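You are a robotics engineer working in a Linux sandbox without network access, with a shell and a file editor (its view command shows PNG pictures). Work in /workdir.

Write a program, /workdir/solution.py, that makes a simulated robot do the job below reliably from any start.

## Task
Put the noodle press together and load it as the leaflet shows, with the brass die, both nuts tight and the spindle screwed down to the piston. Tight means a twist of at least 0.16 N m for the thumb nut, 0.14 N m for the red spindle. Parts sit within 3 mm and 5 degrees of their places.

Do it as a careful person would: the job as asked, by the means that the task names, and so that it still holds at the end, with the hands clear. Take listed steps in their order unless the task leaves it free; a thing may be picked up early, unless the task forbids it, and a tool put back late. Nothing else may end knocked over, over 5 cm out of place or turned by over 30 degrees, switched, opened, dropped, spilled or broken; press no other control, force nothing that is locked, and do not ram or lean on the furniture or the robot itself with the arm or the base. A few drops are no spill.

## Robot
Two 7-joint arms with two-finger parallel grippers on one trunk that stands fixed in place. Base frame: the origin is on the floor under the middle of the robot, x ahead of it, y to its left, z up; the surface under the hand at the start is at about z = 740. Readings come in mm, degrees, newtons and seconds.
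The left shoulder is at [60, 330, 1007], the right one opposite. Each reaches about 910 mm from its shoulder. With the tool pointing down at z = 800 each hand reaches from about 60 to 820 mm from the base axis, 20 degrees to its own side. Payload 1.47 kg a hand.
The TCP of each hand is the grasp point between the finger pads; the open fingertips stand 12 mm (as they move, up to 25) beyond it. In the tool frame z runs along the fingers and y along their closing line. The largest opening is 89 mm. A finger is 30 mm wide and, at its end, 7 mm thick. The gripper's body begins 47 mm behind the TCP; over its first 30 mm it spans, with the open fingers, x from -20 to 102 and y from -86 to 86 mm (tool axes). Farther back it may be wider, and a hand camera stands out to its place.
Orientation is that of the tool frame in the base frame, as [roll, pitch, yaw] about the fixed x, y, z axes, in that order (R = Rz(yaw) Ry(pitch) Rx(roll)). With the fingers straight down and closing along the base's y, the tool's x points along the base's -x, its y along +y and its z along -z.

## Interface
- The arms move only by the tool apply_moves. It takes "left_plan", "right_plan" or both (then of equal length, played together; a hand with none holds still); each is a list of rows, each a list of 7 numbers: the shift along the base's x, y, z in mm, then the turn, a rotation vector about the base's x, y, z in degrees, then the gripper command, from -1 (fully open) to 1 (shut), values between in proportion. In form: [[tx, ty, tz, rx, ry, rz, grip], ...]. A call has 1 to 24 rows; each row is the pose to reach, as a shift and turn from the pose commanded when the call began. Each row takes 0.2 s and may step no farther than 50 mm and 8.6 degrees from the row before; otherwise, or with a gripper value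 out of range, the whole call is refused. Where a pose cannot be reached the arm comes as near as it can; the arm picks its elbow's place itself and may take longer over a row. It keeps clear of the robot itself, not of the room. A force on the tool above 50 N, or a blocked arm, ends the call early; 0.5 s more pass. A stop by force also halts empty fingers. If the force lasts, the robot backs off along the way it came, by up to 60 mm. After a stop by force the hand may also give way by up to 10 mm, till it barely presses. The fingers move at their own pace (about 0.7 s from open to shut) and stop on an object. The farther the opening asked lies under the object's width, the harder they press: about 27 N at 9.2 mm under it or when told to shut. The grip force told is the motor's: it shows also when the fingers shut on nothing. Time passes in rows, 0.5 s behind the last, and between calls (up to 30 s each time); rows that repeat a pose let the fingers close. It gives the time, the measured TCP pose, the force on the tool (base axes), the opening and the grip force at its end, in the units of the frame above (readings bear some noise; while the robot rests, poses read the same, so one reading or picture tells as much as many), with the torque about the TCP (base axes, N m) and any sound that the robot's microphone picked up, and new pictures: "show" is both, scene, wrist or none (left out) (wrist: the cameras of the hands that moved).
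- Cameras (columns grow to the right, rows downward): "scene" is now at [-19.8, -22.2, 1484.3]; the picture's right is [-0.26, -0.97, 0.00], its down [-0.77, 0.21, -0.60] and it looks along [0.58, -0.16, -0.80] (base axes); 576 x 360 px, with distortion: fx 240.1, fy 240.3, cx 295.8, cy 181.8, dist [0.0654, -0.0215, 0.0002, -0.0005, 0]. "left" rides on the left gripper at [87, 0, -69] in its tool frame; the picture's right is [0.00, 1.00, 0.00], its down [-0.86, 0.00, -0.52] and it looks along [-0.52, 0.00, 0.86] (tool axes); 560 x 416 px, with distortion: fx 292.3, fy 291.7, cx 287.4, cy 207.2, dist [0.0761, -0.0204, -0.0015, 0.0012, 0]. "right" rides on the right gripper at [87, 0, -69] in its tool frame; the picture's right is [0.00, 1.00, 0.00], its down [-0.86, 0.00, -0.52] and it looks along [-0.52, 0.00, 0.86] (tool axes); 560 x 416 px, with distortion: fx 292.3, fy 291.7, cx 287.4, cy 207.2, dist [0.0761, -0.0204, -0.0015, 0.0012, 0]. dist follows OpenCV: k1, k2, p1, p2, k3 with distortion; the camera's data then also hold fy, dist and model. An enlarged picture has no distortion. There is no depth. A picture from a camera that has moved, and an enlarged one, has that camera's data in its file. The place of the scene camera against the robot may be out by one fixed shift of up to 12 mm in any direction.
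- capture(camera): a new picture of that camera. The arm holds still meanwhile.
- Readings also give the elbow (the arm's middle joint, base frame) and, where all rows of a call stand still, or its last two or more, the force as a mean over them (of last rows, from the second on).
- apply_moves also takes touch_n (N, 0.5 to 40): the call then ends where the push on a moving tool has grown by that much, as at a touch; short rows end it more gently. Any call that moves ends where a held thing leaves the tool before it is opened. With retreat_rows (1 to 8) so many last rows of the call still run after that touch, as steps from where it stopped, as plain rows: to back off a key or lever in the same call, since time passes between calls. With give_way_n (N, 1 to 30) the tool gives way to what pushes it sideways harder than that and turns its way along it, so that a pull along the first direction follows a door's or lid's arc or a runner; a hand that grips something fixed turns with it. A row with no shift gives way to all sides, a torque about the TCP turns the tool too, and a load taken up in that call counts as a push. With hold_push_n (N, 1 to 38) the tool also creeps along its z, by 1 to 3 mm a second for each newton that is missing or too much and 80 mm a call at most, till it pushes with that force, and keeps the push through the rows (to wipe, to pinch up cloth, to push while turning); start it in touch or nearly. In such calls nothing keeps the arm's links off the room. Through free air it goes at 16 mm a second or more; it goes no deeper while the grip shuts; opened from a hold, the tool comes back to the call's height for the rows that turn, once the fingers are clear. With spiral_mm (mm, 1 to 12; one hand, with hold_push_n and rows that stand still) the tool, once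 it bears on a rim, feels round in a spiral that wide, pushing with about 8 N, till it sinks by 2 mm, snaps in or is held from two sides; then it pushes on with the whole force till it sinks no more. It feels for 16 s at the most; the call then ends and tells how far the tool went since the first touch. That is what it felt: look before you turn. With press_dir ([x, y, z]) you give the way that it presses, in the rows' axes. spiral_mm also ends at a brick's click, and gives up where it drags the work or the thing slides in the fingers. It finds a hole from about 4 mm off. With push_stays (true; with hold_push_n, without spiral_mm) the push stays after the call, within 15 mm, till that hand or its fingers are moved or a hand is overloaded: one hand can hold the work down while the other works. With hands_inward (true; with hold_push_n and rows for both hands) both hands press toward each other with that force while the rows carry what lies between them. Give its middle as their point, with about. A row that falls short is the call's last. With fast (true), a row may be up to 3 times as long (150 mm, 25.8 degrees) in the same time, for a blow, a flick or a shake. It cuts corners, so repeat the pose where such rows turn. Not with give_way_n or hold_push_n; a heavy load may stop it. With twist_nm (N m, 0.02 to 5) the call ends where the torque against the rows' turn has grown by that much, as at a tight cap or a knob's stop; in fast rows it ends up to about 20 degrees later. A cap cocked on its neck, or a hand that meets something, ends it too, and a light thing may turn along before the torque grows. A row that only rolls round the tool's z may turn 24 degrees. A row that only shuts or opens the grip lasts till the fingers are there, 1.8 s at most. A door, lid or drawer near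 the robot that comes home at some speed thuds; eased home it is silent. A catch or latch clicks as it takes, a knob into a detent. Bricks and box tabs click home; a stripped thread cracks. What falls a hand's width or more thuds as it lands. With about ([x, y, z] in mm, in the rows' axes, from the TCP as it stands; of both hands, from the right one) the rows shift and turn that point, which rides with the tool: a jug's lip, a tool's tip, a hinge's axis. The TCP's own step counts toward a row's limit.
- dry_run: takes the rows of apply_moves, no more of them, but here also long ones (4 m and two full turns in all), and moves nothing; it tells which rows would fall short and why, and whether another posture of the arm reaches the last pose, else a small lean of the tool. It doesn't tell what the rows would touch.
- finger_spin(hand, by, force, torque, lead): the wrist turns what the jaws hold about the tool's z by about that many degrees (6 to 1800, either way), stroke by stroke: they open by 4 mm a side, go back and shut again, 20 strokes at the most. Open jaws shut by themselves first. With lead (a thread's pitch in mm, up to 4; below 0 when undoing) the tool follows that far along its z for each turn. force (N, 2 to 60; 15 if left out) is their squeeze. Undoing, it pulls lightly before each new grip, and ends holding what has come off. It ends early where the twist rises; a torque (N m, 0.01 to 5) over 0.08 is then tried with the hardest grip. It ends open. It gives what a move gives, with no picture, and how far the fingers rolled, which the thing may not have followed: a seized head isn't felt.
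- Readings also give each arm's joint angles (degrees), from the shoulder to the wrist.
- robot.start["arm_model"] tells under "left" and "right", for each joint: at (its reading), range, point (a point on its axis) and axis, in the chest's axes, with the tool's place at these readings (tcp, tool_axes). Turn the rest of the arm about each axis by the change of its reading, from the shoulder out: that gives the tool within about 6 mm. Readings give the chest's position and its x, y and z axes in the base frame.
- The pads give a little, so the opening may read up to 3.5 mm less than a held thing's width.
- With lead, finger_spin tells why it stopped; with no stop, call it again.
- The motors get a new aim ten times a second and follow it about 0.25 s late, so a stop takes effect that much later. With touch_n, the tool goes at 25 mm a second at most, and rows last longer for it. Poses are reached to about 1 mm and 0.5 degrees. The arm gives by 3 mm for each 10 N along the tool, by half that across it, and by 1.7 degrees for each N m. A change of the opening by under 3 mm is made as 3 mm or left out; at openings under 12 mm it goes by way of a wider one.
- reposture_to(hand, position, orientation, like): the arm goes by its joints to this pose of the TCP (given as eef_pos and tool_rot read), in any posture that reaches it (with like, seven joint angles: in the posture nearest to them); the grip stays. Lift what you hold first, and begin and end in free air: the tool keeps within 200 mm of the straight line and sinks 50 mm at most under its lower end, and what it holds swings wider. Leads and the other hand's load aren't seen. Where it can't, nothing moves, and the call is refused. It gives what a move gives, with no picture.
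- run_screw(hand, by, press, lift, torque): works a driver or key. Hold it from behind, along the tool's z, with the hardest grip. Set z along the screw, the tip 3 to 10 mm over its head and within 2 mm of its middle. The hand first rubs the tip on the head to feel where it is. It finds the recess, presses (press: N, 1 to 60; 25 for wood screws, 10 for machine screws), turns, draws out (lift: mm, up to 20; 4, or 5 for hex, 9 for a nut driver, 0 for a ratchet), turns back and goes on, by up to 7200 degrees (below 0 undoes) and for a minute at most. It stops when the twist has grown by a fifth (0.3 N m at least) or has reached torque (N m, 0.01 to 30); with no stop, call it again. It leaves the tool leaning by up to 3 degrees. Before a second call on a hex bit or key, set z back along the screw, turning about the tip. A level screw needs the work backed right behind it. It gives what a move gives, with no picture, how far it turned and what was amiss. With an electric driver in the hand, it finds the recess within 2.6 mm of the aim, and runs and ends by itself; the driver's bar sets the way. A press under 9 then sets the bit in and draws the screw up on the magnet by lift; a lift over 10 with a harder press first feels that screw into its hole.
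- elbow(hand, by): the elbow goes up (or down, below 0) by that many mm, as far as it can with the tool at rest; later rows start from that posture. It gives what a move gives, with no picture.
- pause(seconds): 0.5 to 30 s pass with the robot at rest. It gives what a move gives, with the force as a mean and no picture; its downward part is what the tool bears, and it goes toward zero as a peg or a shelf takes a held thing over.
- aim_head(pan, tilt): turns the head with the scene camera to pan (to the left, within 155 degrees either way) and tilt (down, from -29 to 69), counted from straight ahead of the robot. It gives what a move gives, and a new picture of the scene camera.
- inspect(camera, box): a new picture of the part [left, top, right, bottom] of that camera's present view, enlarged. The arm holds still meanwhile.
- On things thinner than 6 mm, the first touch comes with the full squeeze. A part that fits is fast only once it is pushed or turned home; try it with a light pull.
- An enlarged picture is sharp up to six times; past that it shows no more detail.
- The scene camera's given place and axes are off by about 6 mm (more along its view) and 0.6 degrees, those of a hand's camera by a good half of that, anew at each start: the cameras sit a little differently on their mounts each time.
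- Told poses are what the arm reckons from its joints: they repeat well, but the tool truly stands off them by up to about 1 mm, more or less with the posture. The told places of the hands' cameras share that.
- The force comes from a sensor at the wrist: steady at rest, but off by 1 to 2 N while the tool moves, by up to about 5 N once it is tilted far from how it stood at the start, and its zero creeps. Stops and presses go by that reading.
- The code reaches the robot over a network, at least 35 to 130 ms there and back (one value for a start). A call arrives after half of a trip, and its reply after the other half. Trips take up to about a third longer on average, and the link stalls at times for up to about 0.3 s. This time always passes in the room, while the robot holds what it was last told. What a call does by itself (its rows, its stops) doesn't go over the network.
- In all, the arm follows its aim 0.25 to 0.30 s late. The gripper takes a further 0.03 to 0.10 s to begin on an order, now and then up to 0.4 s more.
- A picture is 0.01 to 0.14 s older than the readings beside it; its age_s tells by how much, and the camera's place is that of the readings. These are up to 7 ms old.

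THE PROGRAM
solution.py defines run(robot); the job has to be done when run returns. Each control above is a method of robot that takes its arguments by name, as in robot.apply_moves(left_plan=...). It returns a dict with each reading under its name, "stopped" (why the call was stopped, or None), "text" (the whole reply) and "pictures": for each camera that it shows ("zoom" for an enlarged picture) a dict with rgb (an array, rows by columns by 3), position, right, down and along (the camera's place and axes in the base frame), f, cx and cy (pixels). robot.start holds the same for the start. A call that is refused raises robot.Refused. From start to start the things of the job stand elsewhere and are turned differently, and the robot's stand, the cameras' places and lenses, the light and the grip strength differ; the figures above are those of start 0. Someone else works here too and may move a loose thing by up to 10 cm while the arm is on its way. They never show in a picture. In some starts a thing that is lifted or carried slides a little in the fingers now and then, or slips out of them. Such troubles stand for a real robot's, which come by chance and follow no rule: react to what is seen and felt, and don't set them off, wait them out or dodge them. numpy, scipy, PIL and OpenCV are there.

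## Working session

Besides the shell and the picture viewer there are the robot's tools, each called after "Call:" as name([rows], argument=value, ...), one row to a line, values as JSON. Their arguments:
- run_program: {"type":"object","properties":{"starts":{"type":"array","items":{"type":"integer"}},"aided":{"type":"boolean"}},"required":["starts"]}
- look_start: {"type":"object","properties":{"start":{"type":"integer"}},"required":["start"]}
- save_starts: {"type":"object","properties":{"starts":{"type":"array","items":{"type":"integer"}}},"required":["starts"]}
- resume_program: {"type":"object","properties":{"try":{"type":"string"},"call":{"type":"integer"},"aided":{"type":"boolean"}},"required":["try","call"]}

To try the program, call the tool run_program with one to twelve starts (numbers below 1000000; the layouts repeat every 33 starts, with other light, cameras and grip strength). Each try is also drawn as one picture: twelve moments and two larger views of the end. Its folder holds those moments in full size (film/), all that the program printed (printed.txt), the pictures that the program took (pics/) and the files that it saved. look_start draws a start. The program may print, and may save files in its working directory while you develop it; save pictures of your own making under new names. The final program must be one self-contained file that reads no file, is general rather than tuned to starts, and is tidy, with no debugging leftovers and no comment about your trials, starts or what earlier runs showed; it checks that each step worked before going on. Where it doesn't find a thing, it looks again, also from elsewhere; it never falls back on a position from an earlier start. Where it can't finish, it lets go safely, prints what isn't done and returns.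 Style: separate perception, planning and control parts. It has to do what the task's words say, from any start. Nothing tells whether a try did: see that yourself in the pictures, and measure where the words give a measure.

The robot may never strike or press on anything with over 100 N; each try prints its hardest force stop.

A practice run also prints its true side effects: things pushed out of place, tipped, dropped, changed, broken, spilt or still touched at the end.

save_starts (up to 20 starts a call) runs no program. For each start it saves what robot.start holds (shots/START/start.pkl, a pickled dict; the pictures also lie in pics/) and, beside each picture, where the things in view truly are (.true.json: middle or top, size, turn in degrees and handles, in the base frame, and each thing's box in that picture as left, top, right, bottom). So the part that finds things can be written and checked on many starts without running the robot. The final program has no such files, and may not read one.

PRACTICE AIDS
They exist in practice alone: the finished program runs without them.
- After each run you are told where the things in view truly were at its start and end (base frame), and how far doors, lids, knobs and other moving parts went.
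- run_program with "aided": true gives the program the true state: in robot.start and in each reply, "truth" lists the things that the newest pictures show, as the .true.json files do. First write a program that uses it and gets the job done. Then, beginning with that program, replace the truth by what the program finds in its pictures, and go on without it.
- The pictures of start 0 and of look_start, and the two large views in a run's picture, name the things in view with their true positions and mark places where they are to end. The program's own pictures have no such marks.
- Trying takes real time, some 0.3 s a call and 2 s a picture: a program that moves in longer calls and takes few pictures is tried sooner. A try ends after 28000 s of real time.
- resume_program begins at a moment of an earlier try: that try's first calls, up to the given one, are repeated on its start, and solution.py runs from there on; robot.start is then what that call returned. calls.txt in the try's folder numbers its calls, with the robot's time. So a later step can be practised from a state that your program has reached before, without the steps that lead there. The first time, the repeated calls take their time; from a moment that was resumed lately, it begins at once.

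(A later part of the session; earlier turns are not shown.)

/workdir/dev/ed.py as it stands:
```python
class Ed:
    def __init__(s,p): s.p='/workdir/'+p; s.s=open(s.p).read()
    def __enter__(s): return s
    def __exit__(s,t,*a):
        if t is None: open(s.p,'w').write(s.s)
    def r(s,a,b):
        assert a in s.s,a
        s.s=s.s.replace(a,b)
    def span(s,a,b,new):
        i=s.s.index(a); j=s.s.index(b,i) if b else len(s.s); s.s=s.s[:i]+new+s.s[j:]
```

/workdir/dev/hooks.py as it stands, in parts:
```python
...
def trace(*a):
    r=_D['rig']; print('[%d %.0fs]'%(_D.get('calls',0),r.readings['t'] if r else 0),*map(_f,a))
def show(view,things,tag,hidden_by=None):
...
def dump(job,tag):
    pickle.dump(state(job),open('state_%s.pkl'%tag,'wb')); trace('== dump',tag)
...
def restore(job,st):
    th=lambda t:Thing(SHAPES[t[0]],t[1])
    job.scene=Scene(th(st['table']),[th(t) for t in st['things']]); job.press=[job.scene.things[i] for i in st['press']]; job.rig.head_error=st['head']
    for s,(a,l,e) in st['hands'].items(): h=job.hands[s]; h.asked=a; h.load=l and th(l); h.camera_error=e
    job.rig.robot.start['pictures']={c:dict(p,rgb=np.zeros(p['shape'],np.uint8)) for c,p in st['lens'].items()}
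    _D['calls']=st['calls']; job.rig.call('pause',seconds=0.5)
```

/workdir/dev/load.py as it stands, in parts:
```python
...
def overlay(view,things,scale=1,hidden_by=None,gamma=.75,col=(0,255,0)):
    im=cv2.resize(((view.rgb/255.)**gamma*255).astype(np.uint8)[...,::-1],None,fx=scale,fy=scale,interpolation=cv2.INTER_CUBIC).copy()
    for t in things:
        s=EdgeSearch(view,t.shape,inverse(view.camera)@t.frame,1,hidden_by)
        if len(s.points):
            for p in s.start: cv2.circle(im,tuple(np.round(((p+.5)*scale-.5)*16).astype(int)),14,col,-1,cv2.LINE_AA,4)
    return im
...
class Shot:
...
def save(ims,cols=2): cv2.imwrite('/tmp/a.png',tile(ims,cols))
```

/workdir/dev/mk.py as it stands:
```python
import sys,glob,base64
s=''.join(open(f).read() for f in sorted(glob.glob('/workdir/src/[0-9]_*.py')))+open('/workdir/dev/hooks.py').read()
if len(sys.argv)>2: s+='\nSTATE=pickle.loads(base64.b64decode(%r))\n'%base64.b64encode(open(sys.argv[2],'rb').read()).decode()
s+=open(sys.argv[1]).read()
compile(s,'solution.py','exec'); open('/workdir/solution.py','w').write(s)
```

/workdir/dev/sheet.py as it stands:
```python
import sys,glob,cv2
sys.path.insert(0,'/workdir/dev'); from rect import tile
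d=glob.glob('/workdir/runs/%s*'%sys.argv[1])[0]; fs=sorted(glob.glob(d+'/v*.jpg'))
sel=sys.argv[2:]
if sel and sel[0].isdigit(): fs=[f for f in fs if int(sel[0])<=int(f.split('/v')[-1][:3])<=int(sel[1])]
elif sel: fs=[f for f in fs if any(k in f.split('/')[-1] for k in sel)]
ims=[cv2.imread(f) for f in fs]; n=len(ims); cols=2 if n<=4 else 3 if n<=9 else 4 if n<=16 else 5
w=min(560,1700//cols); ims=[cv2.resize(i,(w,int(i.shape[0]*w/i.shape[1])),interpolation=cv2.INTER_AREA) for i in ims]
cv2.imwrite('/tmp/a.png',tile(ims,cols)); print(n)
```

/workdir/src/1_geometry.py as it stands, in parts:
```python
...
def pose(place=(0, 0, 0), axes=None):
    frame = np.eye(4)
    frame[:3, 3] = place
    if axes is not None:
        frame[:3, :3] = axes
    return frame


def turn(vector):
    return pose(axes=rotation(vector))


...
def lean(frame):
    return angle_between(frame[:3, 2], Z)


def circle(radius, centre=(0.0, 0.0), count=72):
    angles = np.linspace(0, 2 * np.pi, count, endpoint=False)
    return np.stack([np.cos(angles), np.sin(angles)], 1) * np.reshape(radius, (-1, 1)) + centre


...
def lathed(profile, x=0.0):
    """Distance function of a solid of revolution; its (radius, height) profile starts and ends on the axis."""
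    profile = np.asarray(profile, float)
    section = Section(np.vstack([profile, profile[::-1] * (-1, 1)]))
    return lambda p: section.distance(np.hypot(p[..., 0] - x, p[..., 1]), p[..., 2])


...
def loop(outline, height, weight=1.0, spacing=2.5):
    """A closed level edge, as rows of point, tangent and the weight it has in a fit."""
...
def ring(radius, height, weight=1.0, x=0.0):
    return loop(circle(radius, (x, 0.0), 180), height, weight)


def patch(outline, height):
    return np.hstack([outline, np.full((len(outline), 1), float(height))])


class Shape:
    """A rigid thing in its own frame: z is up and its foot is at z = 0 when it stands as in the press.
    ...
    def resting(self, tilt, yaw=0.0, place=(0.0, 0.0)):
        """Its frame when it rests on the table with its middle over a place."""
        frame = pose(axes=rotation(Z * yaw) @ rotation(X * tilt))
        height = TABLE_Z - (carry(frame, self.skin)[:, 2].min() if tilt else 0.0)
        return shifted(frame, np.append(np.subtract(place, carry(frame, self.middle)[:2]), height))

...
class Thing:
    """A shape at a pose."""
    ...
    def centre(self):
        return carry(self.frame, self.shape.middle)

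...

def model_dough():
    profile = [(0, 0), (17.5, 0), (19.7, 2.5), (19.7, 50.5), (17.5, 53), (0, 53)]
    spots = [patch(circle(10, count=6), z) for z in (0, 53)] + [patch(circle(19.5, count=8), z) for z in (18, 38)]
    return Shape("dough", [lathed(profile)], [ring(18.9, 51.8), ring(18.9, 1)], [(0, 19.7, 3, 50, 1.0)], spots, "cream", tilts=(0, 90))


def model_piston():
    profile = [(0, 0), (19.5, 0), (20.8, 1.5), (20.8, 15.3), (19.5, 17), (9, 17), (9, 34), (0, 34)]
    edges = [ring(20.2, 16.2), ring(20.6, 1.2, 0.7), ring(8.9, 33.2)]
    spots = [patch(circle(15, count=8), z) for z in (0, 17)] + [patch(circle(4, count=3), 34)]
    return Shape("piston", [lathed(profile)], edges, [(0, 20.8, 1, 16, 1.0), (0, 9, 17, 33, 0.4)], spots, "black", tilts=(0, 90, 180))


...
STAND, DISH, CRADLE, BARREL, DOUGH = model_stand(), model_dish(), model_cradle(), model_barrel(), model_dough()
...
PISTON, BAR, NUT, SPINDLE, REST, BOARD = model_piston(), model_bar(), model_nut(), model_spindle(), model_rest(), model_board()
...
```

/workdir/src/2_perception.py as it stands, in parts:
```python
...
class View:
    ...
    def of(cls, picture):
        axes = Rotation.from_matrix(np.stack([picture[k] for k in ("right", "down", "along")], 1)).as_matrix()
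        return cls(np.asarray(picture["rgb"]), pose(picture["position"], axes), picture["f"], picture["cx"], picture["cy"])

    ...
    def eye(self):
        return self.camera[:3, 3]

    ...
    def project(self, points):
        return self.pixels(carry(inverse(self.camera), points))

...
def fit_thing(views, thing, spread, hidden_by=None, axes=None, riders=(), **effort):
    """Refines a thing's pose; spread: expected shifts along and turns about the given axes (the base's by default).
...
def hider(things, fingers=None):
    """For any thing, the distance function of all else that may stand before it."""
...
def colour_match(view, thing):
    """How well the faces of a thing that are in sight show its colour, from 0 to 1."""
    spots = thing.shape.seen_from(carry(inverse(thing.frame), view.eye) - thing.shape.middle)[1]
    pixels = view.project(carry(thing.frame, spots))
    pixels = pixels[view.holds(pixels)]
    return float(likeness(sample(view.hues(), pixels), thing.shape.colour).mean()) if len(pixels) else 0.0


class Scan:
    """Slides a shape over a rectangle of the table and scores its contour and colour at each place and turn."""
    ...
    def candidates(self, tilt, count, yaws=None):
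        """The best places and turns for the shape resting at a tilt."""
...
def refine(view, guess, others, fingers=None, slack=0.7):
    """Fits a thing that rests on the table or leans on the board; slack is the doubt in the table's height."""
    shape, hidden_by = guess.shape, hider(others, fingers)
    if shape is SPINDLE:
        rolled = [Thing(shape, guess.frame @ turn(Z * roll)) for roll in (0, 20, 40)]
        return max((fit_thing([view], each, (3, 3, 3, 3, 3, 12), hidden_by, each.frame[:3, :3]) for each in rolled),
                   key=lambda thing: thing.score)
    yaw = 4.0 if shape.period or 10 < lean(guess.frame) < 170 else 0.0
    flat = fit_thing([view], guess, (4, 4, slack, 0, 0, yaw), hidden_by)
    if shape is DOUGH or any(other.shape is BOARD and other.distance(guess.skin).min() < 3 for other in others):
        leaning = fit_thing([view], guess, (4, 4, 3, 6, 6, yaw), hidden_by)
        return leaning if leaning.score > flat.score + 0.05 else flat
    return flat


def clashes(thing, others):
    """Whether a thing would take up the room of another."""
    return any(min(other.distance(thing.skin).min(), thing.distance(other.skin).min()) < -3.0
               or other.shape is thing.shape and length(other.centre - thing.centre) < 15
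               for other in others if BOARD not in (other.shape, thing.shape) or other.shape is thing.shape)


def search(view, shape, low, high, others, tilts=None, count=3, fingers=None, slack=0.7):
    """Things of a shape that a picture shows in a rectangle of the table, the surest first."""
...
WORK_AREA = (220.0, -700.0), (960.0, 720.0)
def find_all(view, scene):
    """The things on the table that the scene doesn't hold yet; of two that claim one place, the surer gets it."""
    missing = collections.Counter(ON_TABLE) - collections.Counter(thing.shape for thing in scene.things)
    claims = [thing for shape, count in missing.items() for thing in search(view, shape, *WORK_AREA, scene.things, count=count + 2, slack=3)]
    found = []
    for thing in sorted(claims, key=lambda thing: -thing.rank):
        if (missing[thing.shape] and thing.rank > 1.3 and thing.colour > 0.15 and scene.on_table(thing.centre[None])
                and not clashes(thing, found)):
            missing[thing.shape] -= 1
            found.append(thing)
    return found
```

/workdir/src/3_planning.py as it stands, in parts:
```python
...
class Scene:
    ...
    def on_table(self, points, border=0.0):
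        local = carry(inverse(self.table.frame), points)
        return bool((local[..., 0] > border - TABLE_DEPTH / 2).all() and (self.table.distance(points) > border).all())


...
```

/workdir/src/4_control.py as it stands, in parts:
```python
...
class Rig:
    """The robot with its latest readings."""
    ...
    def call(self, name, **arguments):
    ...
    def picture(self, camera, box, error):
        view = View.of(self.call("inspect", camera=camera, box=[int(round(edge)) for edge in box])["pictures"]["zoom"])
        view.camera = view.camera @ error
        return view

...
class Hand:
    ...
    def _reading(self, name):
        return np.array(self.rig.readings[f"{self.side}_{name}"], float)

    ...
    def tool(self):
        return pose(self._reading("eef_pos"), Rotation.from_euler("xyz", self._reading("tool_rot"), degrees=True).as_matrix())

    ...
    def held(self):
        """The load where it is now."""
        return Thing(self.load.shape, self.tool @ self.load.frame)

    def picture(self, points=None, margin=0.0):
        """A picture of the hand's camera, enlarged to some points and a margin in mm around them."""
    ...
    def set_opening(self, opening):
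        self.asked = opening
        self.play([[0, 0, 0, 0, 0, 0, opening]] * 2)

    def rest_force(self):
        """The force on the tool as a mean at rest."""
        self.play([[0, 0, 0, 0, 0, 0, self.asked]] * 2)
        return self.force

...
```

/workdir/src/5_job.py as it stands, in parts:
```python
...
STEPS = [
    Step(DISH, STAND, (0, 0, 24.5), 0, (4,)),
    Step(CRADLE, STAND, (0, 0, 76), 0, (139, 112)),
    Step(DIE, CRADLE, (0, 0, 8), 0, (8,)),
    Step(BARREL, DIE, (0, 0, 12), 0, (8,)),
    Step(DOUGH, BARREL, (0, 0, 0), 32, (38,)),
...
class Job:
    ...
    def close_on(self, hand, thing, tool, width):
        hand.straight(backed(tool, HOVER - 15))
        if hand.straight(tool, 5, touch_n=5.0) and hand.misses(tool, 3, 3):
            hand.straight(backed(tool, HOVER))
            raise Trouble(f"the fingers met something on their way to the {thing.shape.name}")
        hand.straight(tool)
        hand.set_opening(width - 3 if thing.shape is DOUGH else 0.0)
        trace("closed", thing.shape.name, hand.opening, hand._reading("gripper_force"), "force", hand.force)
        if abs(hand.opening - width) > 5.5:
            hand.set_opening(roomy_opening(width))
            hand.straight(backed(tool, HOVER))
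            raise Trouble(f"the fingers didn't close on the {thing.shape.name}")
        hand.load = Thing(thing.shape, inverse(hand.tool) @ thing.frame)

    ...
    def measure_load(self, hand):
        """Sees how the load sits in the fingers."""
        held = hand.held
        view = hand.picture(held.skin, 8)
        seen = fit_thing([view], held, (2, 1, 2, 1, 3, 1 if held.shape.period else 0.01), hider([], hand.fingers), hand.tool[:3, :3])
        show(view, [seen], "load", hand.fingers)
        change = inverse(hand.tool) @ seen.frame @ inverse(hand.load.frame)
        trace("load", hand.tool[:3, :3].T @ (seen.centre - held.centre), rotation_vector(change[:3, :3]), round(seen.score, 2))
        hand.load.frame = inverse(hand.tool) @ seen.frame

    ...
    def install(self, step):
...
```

Call:
run_program(starts=[2])

```text
start 2: the program ran to its end; ended at 275 s after 134 calls; force stops 0; side effects: press dough is still touched; picture: runs/015_start2/film.png
truly, at the start (base frame, mm): noodle press stand middle [438.0, 118.0, 847.0], turned -88.0 degrees; noodle dish middle [374.0, 312.0, 759.0], turned 36.0 degrees; wooden cradle middle [554.0, 432.0, 748.0], turned 163.0 degrees; brass die middle [339.0, 453.0, 750.0], turned 48.0 degrees; steel barrel middle [610.0, -70.0, 775.0], turned 127.0 degrees; rice dough middle [372.0, -166.0, 769.0], turned -141.0 degrees; piston middle [565.0, 114.0, 757.0], turned 43.0 degrees; cross bar middle [496.0, -150.0, 749.0], turned -85.0 degrees; thumb nut middle [331.0, 42.0, 748.0], turned 12.0 degrees; thumb nut middle [759.0, -64.0, 748.0], turned 71.0 degrees; red spindle middle [650.0, -250.0, 756.0], turned 62.0 degrees; dough board middle [387.0, -114.0, 742.0], turned -74.0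 degrees; spindle rest middle [601.0, -165.0, 755.0], turned -86.0 degrees
truly, at the end (base frame, mm): noodle press stand middle [438.0, 118.0, 847.0], turned -88.0 degrees; noodle dish middle [437.0, 119.0, 783.0], turned -10.0 degrees; wooden cradle middle [438.0, 118.0, 824.0], turned 92.0 degrees; brass die middle [438.0, 119.0, 834.0], turned -23.0 degrees; steel barrel middle [438.0, 119.0, 872.0], turned 144.0 degrees; rice dough middle [388.0, 90.0, 934.0], turned -115.0 degrees; piston middle [565.0, 114.0, 757.0], turned 43.0 degrees; cross bar middle [496.0, -150.0, 749.0], turned -85.0 degrees; thumb nut middle [331.0, 42.0, 748.0], turned 12.0 degrees; thumb nut middle [759.0, -64.0, 748.0], turned 71.0 degrees; red spindle middle [650.0, -250.0, 756.0], turned 62.0 degrees; dough board middle [387.0, -114.0, 742.0], turned -74.0 degrees; spindle rest middle [601.0, -165.0, 755.0], turned -86.0 degrees
0.32 -1.03  3.53] [-0.2  -1.39 -0.34] 0.65
[70 147s] press [ 0.24  0.41 -0.13] 0.18 0.73
[76 162s] lower True left -0.02 push [-0.1 -0.4  0.5] xy [ 0.3 -0.4]
[80 166s] press [-0.05 -0.05  0.36] -0.29 0.40
[80 166s] placed cradle [0.6  0.36 0.18] 1.25 0.59
[80 166s] == dump 2
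[80 166s] direct 4.00 left (0, -5, 180)
[83 177s] look brass die [(([ 0.6 ,  0.75, -1.08]), 0.9, 2.25, 0.81, 0.0)]
[87 184s] closed brass die 56.90 27.5 force [0.  0.3 0.1]
[92 197s] load [-0.08  0.05  0.6 ] [-0.03 -0.34  0.  ] 0.78
[93 197s] press [-0.15 -0.05 -0.65] 0.09 0.51
[98 204s] lower True left 0.68 push [0.2 0.3 0.7] xy [ 0.6 -0.3]
[102 208s] press [-0.04 -0.17  0.13] 0.05 0.50
[102 208s] placed brass die [-0.1  -0.71  1.03] 0.39 0.62
[102 208s] == dump 3
[102 208s] direct 1.42 right (0, 0, 0)
[105 219s] look barrel [(([-2.05, -0.25,  1.21]), 0.88, 2.08, 0.81, 0.0)]
[109 226s] closed barrel 47.50 27.9 force [-0.2  0.2 -0.2]
[113 234s] load [-0.61  0.12  0.31] [-0.1  -0.16 -0.  ] 0.89
[114 234s] press [-0.65 -0.8   0.64] -0.30 0.62
[119 241s] lower True left 1.16 push [0.7 0.4 1.7] xy [0.4 0.8]
[123 246s] press [ 0.24  0.11 -0.35] 0.11 0.51
[123 246s] placed barrel [-0.31  0.62  0.22] 1.20 0.75
[123 246s] == dump 4
[123 246s] direct 3.13 left (0, 0, 0)
[128 261s] look dough [(([-1.2 ,  1.01, -0.26]), 0.76, 1.5, 0.5, 8.7)]
[132 267s] closed dough 36.40 0.7 force [-0.3  0.2  0.9]
[134 275s] STOP apply_moves stopped in row 20 (left hand): the held thing left the tool; the commanded pose is now the measured one
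Traceback (most recent call last):
  File "solution.py", line 1768, in run
    dump(job,str(k)); job.install(step)
                      ~~~~~~~~~~~^^^^^^
  File "solution.py", line 1682, in install
    self.go(hand, aim(rise))
    ~~~~~~~^^^^^^^^^^^^^^^^^
  File "solution.py", line 1505, in go
    hand.travel(plan_route(self.scene, hand.side, hand.tool, tool, width, hand.load, other.balls))
    ~~~~~~~~~~~^^^^^^^^^^^^^^^^^^^^^^^^^^^^^^^^^^^^^^^^^^^^^^^^^^^^^^^^^^^^^^^^^^^^^^^^^^^^^^^^^^^
  File "solution.py", line 1402, in travel
    self.follow(poses_along(self.side, route, step, 7.5, eased=True), rest=1)
    ~~~~~~~~~~~^^^^^^^^^^^^^^^^^^^^^^^^^^^^^^^^^^^^^^^^^^^^^^^^^^^^^^^^^^^^^^
  File "solution.py", line 1385, in follow
    if self.play(rows, **guards):
       ~~~~~~~~~^^^^^^^^^^^^^^^^
  File "solution.py", line 1374, in play
    raise Dropped(f"the {self.load.shape.name} slipped out of the {self.side} hand")
<run_path>.Dropped: the dough slipped out of the left hand
```

```bash
cd /workdir && grep -v "^\[3[0-9] \|== dump" runs/015_start2/printed.txt | head -24; grep -c . runs/015_start2/printed.txt; python3 dev/sheet.py 015 2 24
```

```text
[17 41s] calibrated right [ 2.54  2.58 -4.16] [ 0.06 -0.3   0.12] 0.62 [437.44 117.65 740.  ] 91.49
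[18 46s]    J r [ 430. -300. 1229.    0.   -0.   -0.] q [ 39. -14. -26.  86.  -6. 107.   7.] nat [  5. -12.  -0.  86.   0. 106.   0.] elbow [  54. -365. 1303.] [  48. -331. 1304.]
[29 68s] calibrated left [-1.62  0.24 -1.  ] [ 0.18 -0.15 -0.09] 0.60 [438.22 118.13 740.  ] 91.82
[41 98s] look dish [(([-4.81, -3.77,  7.67]), 0.7, 2.02, 0.76, 0.0)]
[45 104s] closed dish 6.80 28.2 force [0.1 0.8 0.3]
[49 115s] load [ 0.09 -0.67 -2.03] [-0.82  2.02  0.  ] 0.69
[50 115s] press [-0.09  0.14 -0.31] 0.03 0.59
[55 122s] lower True left 0.45 push [ 0.4  0.  -0.1] xy [ 0.4 -0.3]
[59 126s] press [ 0.22 -0.02  0.09] -0.02 0.65
[59 126s] placed dish [ 1.93  0.12 -2.33] 0.91 0.73
[59 126s] direct 4.26 left (0, -5, 180)
[61 132s] look cradle [(([-1.33, -0.92,  2.57]), 0.75, 1.67, 0.42, 0.0)]
[65 138s] closed cradle 18.00 27.7 force [-0.2 -0.1  0.4]
[69 147s] load [-0.32 -1.03  3.53] [-0.2  -1.39 -0.34] 0.65
[70 147s] press [ 0.24  0.41 -0.13] 0.18 0.73
[76 162s] lower True left -0.02 push [-0.1 -0.4  0.5] xy [ 0.3 -0.4]
[80 166s] press [-0.05 -0.05  0.36] -0.29 0.40
[80 166s] placed cradle [0.6  0.36 0.18] 1.25 0.59
[80 166s] direct 4.00 left (0, -5, 180)
[83 177s] look brass die [(([ 0.6 ,  0.75, -1.08]), 0.9, 2.25, 0.81, 0.0)]
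[87 184s] closed brass die 56.90 27.5 force [0.  0.3 0.1]
[92 197s] load [-0.08  0.05  0.6 ] [-0.03 -0.34  0.  ] 0.78
[93 197s] press [-0.15 -0.05 -0.65] 0.09 0.51
[98 204s] lower True left 0.68 push [0.2 0.3 0.7] xy [ 0.6 -0.3]
78
21
```

View /tmp/a.png

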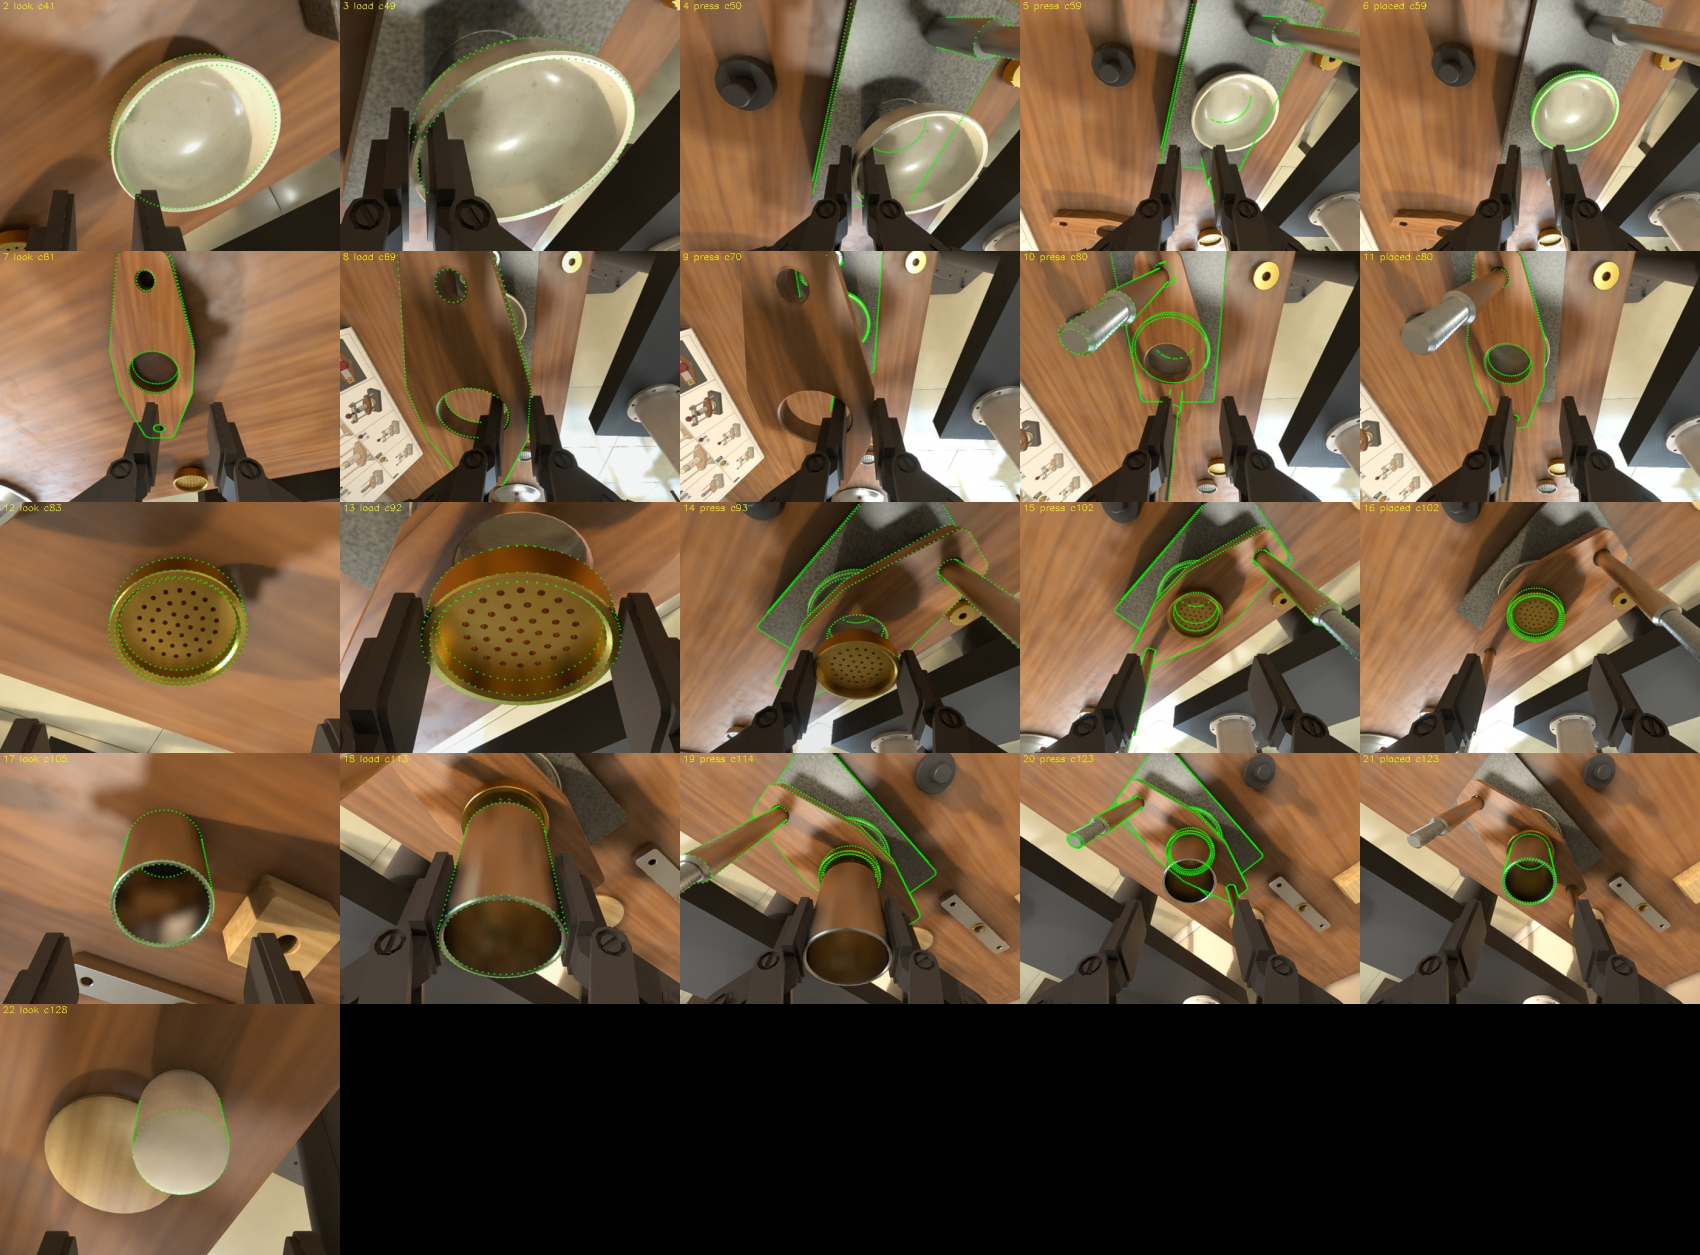

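```bash
cd /workdir && grep "^\[3[0-9] " runs/015_start2/printed.txt | head -20; cat > /tmp/t.py <<'E'
exec(open('/workdir/dev/load.py').read())
s=Shot('015',2); t=Thing(DISH,pose((374,312,740)))
print(s.shown[0].frame[:3,3])
f=fit_thing([s.view],t,(1,1,.5,0,0,0),starts=1,reach=2); print(f.frame[:3,3],f.score)
a=overlay(s.view,[t],2,s.fingers)[80:760,300:1000]; b=overlay(s.view,[s.shown[0]],2,s.fingers)[80:760,300:1000]
save([a,b])
E
python3 /tmp/t.py
```

```text
[39 79s] head [-2.51  4.04 -1.18] [-0.25 -0.16 -0.45] 0.69
[39 79s] leaflet [699.29 365.6  876.25] 0.60 0 0
[39 79s] stand [438.22 118.13 847.5 ] 0.56 1.58 0
[39 79s] spindle rest [ 602.93 -165.31  753.84] 0.75 2.02 0
[39 79s] cradle [554.9  433.96 744.93] 0.77 2.02 0
[39 79s] dish [378.71 316.28 749.55] 0.66 2.01 0
[39 79s] piston [565.83 114.19 755.38] 0.72 1.97 0
[39 79s] dough board [ 387.82 -114.26  741.65] 0.84 1.96 0
[39 79s] brass die [337.82 452.71 751.06] 0.62 1.89 0
[39 79s] thumb nut [331.94  41.79 748.38] 0.61 1.79 0
[39 79s] cross bar [ 497.04 -149.9   748.99] 0.74 1.78 0
[39 79s] dough [ 373.5  -166.3   767.69] 0.81 1.73 8
[39 79s] steel die [361.09 553.53 750.5 ] 0.57 1.69 0
[39 79s] thumb nut [758.42 -63.48 748.58] 0.59 1.61 0
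[39 79s] barrel [611.56 -69.74 773.81] 0.54 1.55 0
[39 79s] == dump 0
[39 79s] direct 1.96 left (0, 0, 0)
[373.9  312.51 738.22]
[373.91 311.03 740.25] 0.4744890034198761
```

View /tmp/a.png

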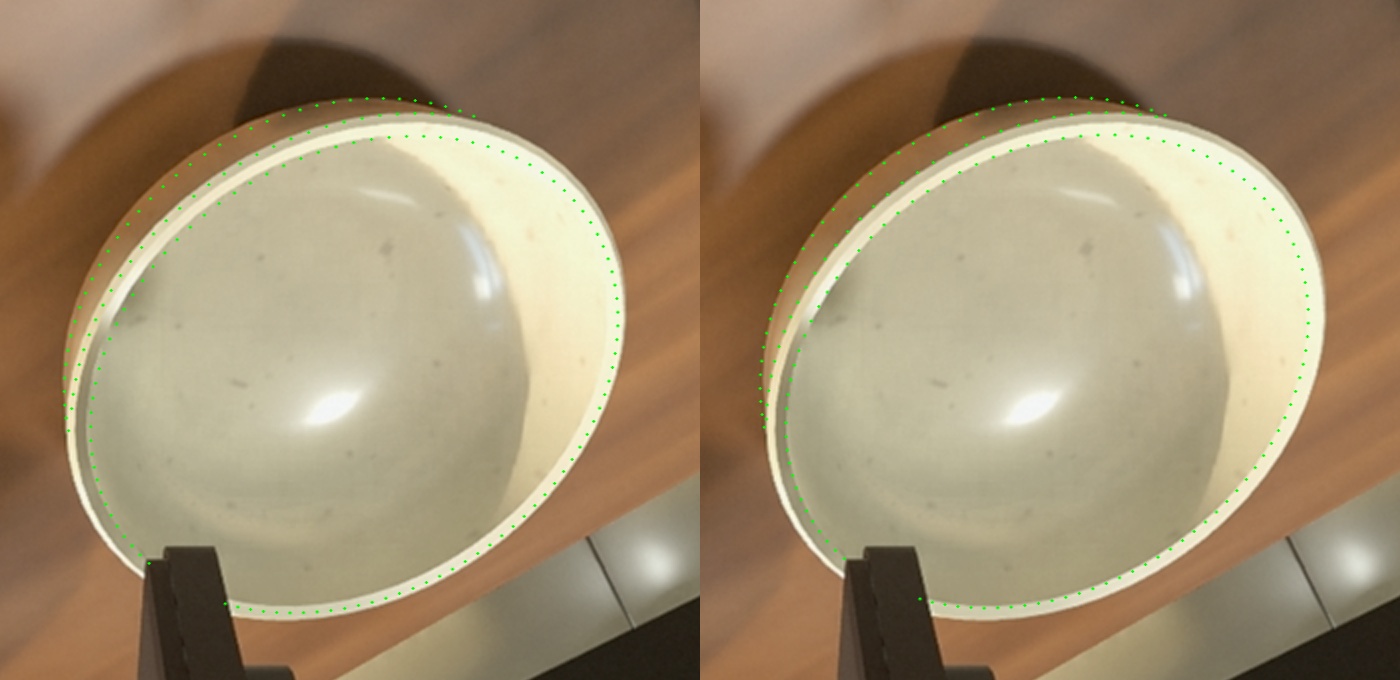

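```bash
cd /workdir && python3 - <<'E'
import sys; sys.path.insert(0,'dev')
from ed import Ed
with Ed('src/1_geometry.py') as e:
    e.r("(44, 26), (45.5, 38), (42, 38), (40.5, 27)","(44, 26), (45.4, 37), (44, 37.4), (42, 37.4), (40.5, 27)")
    e.r("ring(45.2, 37.2), ring(42.3, 38, 0.7)","ring(45.3, 37.3), ring(42.1, 37.6, 0.5)")
with Ed('src/2_perception.py') as e:
    e.r("count=count + 2, slack=3)","count=count + 2, slack=1)")
E
cat > /tmp/t.py <<'E'
exec(open('/workdir/dev/load.py').read())
s=Shot('015',2); t=Thing(DISH,pose((374,312,740)))
f=fit_thing([s.view],t,(4,4,.7,0,0,0),hider([],s.fingers)); print(f.frame[:3,3],f.score)
a=overlay(s.view,[f],2,s.fingers)[80:760,300:1000]
s=Shot('015',3); f=fit_thing([s.view],s.held,(2,1,2,1,3,0),hider([],s.fingers),s.tool[:3,:3]); print(f.frame[:3,3]-s.held.frame[:3,3],f.score,lean(f.frame))
b=overlay(s.view,[f],1.4,s.fingers)
s=Shot('015',1); t0=time.time()
r=search(s.view,SPINDLE,*WORK_AREA,s.things,count=3,slack=1); print(time.time()-t0,[(t.centre,t.score,t.rank,t.colour) for t in r])
c=Scan(s.view,SPINDLE,*WORK_AREA).candidates(71,3); print([(t.centre,t.score) for t in c]); g=refine(s.view,c[0],s.things); print(g.centre,g.score,lean(g.frame),clashes(g,s.things),colour_match(s.view,g), s.scene.on_table(g.centre[None]),s.scene.table.frame)
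u,v=s.view.project(np.array([650,-250,756.])).astype(int); im=overlay(s.view,[g],4)[4*v-250:4*v+250,4*u-350:4*u+350]
save([a,b,im],3)
E
python3 /tmp/t.py
```

```text
[374.09 312.59 738.9 ] 0.8480462431907654
[0.35 2.85 0.77] 0.7631314396858215 0.3566059753306283
4.411764860153198 [(array([ 657.13, -250.86,  752.65]), 0.4374375641345978, 1.124968558549881, 0.5606822371482849)]
[(array([ 654.  , -250.  ,  756.13]), 0.6875309944152832), (array([370.  , 568.  , 756.13]), 0.5553271174430847), (array([ 638.  , -276.  ,  756.13]), 0.5429707765579224)]
[ 657.13 -250.86  752.65] 0.4374375641345978 69.81753320162443 False 0.5606822371482849 True [[  1.    -0.08   0.   648.46]
 [  0.08   1.     0.     1.42]
 [  0.     0.     1.   740.46]
 [  0.     0.     0.     1.  ]]
```

View /tmp/a.png

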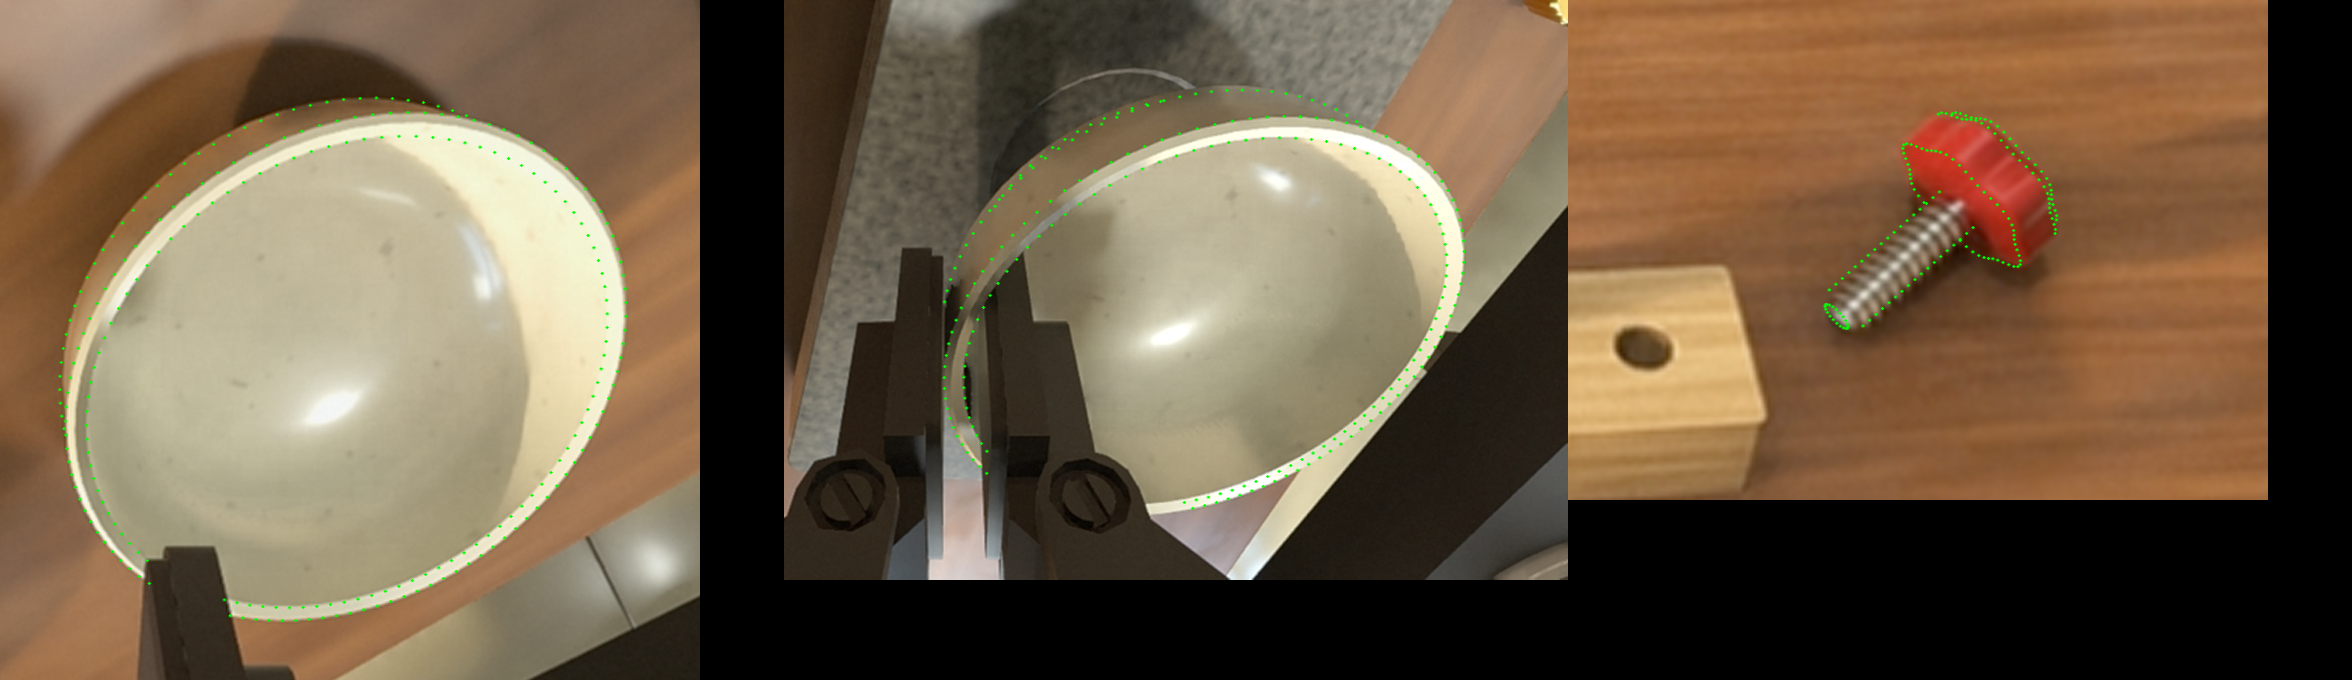

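```bash
cd /workdir && cat > dev/x2.py <<'E'
def run(robot):
    rig=Rig(robot); h=rig.hands['left']; r=rig.call('pause',seconds=.5)
    trace(h.opening,h._reading('gripper_force'),h.force)
    views=[]
    for w in (33.4,30.4,27.4):
        h.set_opening(w); trace(w,h.opening,h._reading('gripper_force'),h.force)
        h.rest_force(); trace(w,h.opening,h._reading('gripper_force'),h.force)
        v=rig.picture('left',(140,150,420,358),np.eye(4)); show(v,[],'d')
    h.set_opening(50); v=rig.picture('left',(140,150,420,358),np.eye(4)); show(v,[],'d')
E
python3 dev/mk.py dev/x2.py; tail -8 runs/015_start2/calls.txt
```

```text
127 260.6 s reposture_to
128 260.7 s inspect
129 262.0 s apply_moves
130 265.1 s apply_moves
131 266.0 s apply_moves
132 267.2 s apply_moves
133 268.7 s apply_moves
134 274.7 s apply_moves
```

Call:
resume_program(try="015_start2", call=132)

```text
start 2: the program ran to its end; ended at 277 s after 12 calls; force stops 0; side effects: none; picture: runs/016_start2/film.png
truly, at the start (base frame, mm): noodle press stand middle [438.0, 118.0, 847.0], turned -88.0 degrees; noodle dish middle [374.0, 312.0, 759.0], turned 36.0 degrees; wooden cradle middle [554.0, 432.0, 748.0], turned 163.0 degrees; brass die middle [339.0, 453.0, 750.0], turned 48.0 degrees; steel barrel middle [610.0, -70.0, 775.0], turned 127.0 degrees; rice dough middle [372.0, -166.0, 769.0], turned -141.0 degrees; piston middle [565.0, 114.0, 757.0], turned 43.0 degrees; cross bar middle [496.0, -150.0, 749.0], turned -85.0 degrees; thumb nut middle [331.0, 42.0, 748.0], turned 12.0 degrees; thumb nut middle [759.0, -64.0, 748.0], turned 71.0 degrees; red spindle middle [650.0, -250.0, 756.0], turned 62.0 degrees; dough board middle [387.0, -114.0, 742.0],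 turned -74.0 degrees; spindle rest middle [601.0, -165.0, 755.0], turned -86.0 degrees
truly, at the end (base frame, mm): noodle press stand middle [438.0, 118.0, 847.0], turned -88.0 degrees; noodle dish middle [437.0, 119.0, 783.0], turned -10.0 degrees; wooden cradle middle [438.0, 118.0, 824.0], turned 92.0 degrees; brass die middle [438.0, 119.0, 834.0], turned -23.0 degrees; steel barrel middle [438.0, 119.0, 872.0], turned 144.0 degrees; rice dough middle [372.0, -165.0, 769.0], turned -141.0 degrees; piston middle [565.0, 114.0, 757.0], turned 43.0 degrees; cross bar middle [496.0, -150.0, 749.0], turned -85.0 degrees; thumb nut middle [331.0, 42.0, 748.0], turned 12.0 degrees; red spindle middle [650.0, -250.0, 756.0], turned 62.0 degrees; dough board middle [387.0, -114.0, 742.0], turned -74.0 degrees; spindle rest middle [601.0, -165.0, 755.0], turned -86.0 degrees
[1 268s] 36.40 1.6 [-0.2  0.1  1. ]
[2 270s] 33.40 33.50 3.2 [-0.4  0.3  1.1]
[3 271s] 33.40 33.80 3.1 [-0.4  0.3  1.3]
[5 272s] 30.40 32.00 5.9 [-0.7  0.8  2.9]
[6 273s] 30.40 32.00 5.8 [-0.7  0.7  2.9]
[8 275s] 27.40 29.90 8.3 [-0.7  0.7  3. ]
[9 276s] 27.40 29.90 7.6 [-0.7  0.8  3. ]
```

```bash
cd /workdir && python3 dev/sheet.py 016
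```

```text
4
```

View /tmp/a.png

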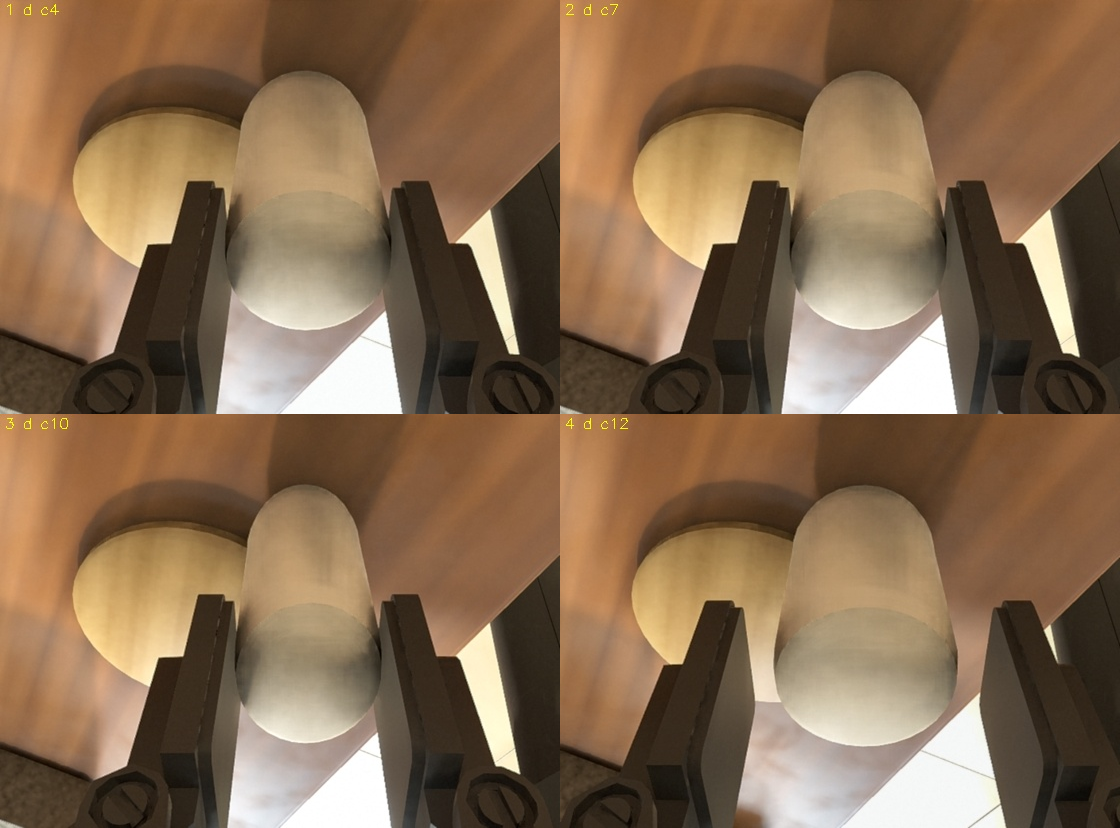

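```bash
cd /workdir && python3 - <<'E'
import sys; sys.path.insert(0,'dev')
from ed import Ed
with Ed('src/1_geometry.py') as e:
    e.span("def model_dough","def model_piston",'''def model_dough(squash=1.0):
    """The dough; a grip narrows it along y."""
    profile = [(0, 0), (17.5, 0), (19.7, 2.5), (19.7, 50.5), (17.5, 53), (0, 53)]
    solid = lathed(profile)
    edges = [loop(circle(18.9) * (1, squash), z) for z in (1, 51.8)]
    spots = [patch(circle(10, count=6), z) for z in (0, 53)] + [patch(circle(19.5, count=8), z) for z in (18, 38)]
    return Shape("dough", [lambda p: solid(p / (1, squash, 1))], edges, [(0, 19.7 * squash, 3, 50, 1.0)], spots, "cream", tilts=(0, 90))


''')
with Ed('src/2_perception.py') as e:
    e.span("        rolled = [Thing(shape, guess","    yaw = 4.0","""        rolled = [Thing(shape, guess.frame @ turn(Z * roll)) for roll in (0, 15, 30, 45)]
        return max((fit_thing([view], each, (4, 4, slack + 0.5, 1.5, 1.5, 4), hidden_by) for each in rolled), key=lambda thing: thing.score)
""")
    e.r("thing.rank > 1.3 and thing.colour > 0.15","thing.rank + thing.colour > 1.55 and thing.colour > 0.15")
with Ed('src/4_control.py') as e:
    e.r("    def rest_force(self):",'''    def pinch_softly(self, width):
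        """Squeezes something soft just enough to carry it."""
        self.set_opening(width - 6.8)
        self.rest_force()
        if self._reading("gripper_force") < 2.6:
            self.set_opening(self.asked - 3.0)

    def rest_force(self):''')
with Ed('src/5_job.py') as e:
    e.r("""        hand.set_opening(width - 3 if thing.shape is DOUGH else 0.0)
""","""        if thing.shape is DOUGH:
            hand.pinch_softly(width)
        else:
            hand.set_opening(0.0)
""")
    e.r("        if abs(hand.opening - width) > 5.5:","        if abs(hand.opening - width) > (11.0 if thing.shape is DOUGH else 5.5):")
    e.r("""        held = hand.held
        view =""","""        held = hand.held
        if held.shape is DOUGH:
            held.shape = model_dough(hand.opening / 39.4)
        view =""")
E
cat > dev/x3.py <<'E'
def experiment(job,hand,step,aim):
    dump(job,'nut'); raise SystemExit
def run(robot):
    job=Job(robot); restore(job,STATE)
    if not job.scene.of(SPINDLE): job.scene.things.append(Thing(SPINDLE,SPINDLE.resting(71,62-180+90,(654,-250))))
    try:
        for k in range(len(job.press)-1,len(STEPS)):
            dump(job,str(k)); job.install(STEPS[k])
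    except SystemExit: pass
    except Exception: traceback.print_exc()
E
cat > /tmp/t.py <<'E'
exec(open('/workdir/dev/load.py').read())
s=Shot('015',1)
r=search(s.view,SPINDLE,*WORK_AREA,s.things,count=3,slack=1); print([(t.centre,t.score,t.rank,t.colour,t.frame) for t in r])
st=pickle.load(open('/workdir/runs/015_start2/state_4.pkl','rb')); st['things'].append(('spindle',r[0].frame)); pickle.dump(st,open('/tmp/s4.pkl','wb'))
E
python3 /tmp/t.py; python3 dev/mk.py dev/x3.py /tmp/s4.pkl
```

```text
[(array([ 655.19, -250.03,  754.6 ]), 0.4018329381942749, 1.089363932609558, 0.5628923773765564, array([[   0.71,   -0.42,    0.57,  636.75],
       [   0.66,    0.09,   -0.75, -225.65],
       [   0.26,    0.9 ,    0.34,  743.54],
       [   0.  ,    0.  ,    0.  ,    1.  ]]))]
```

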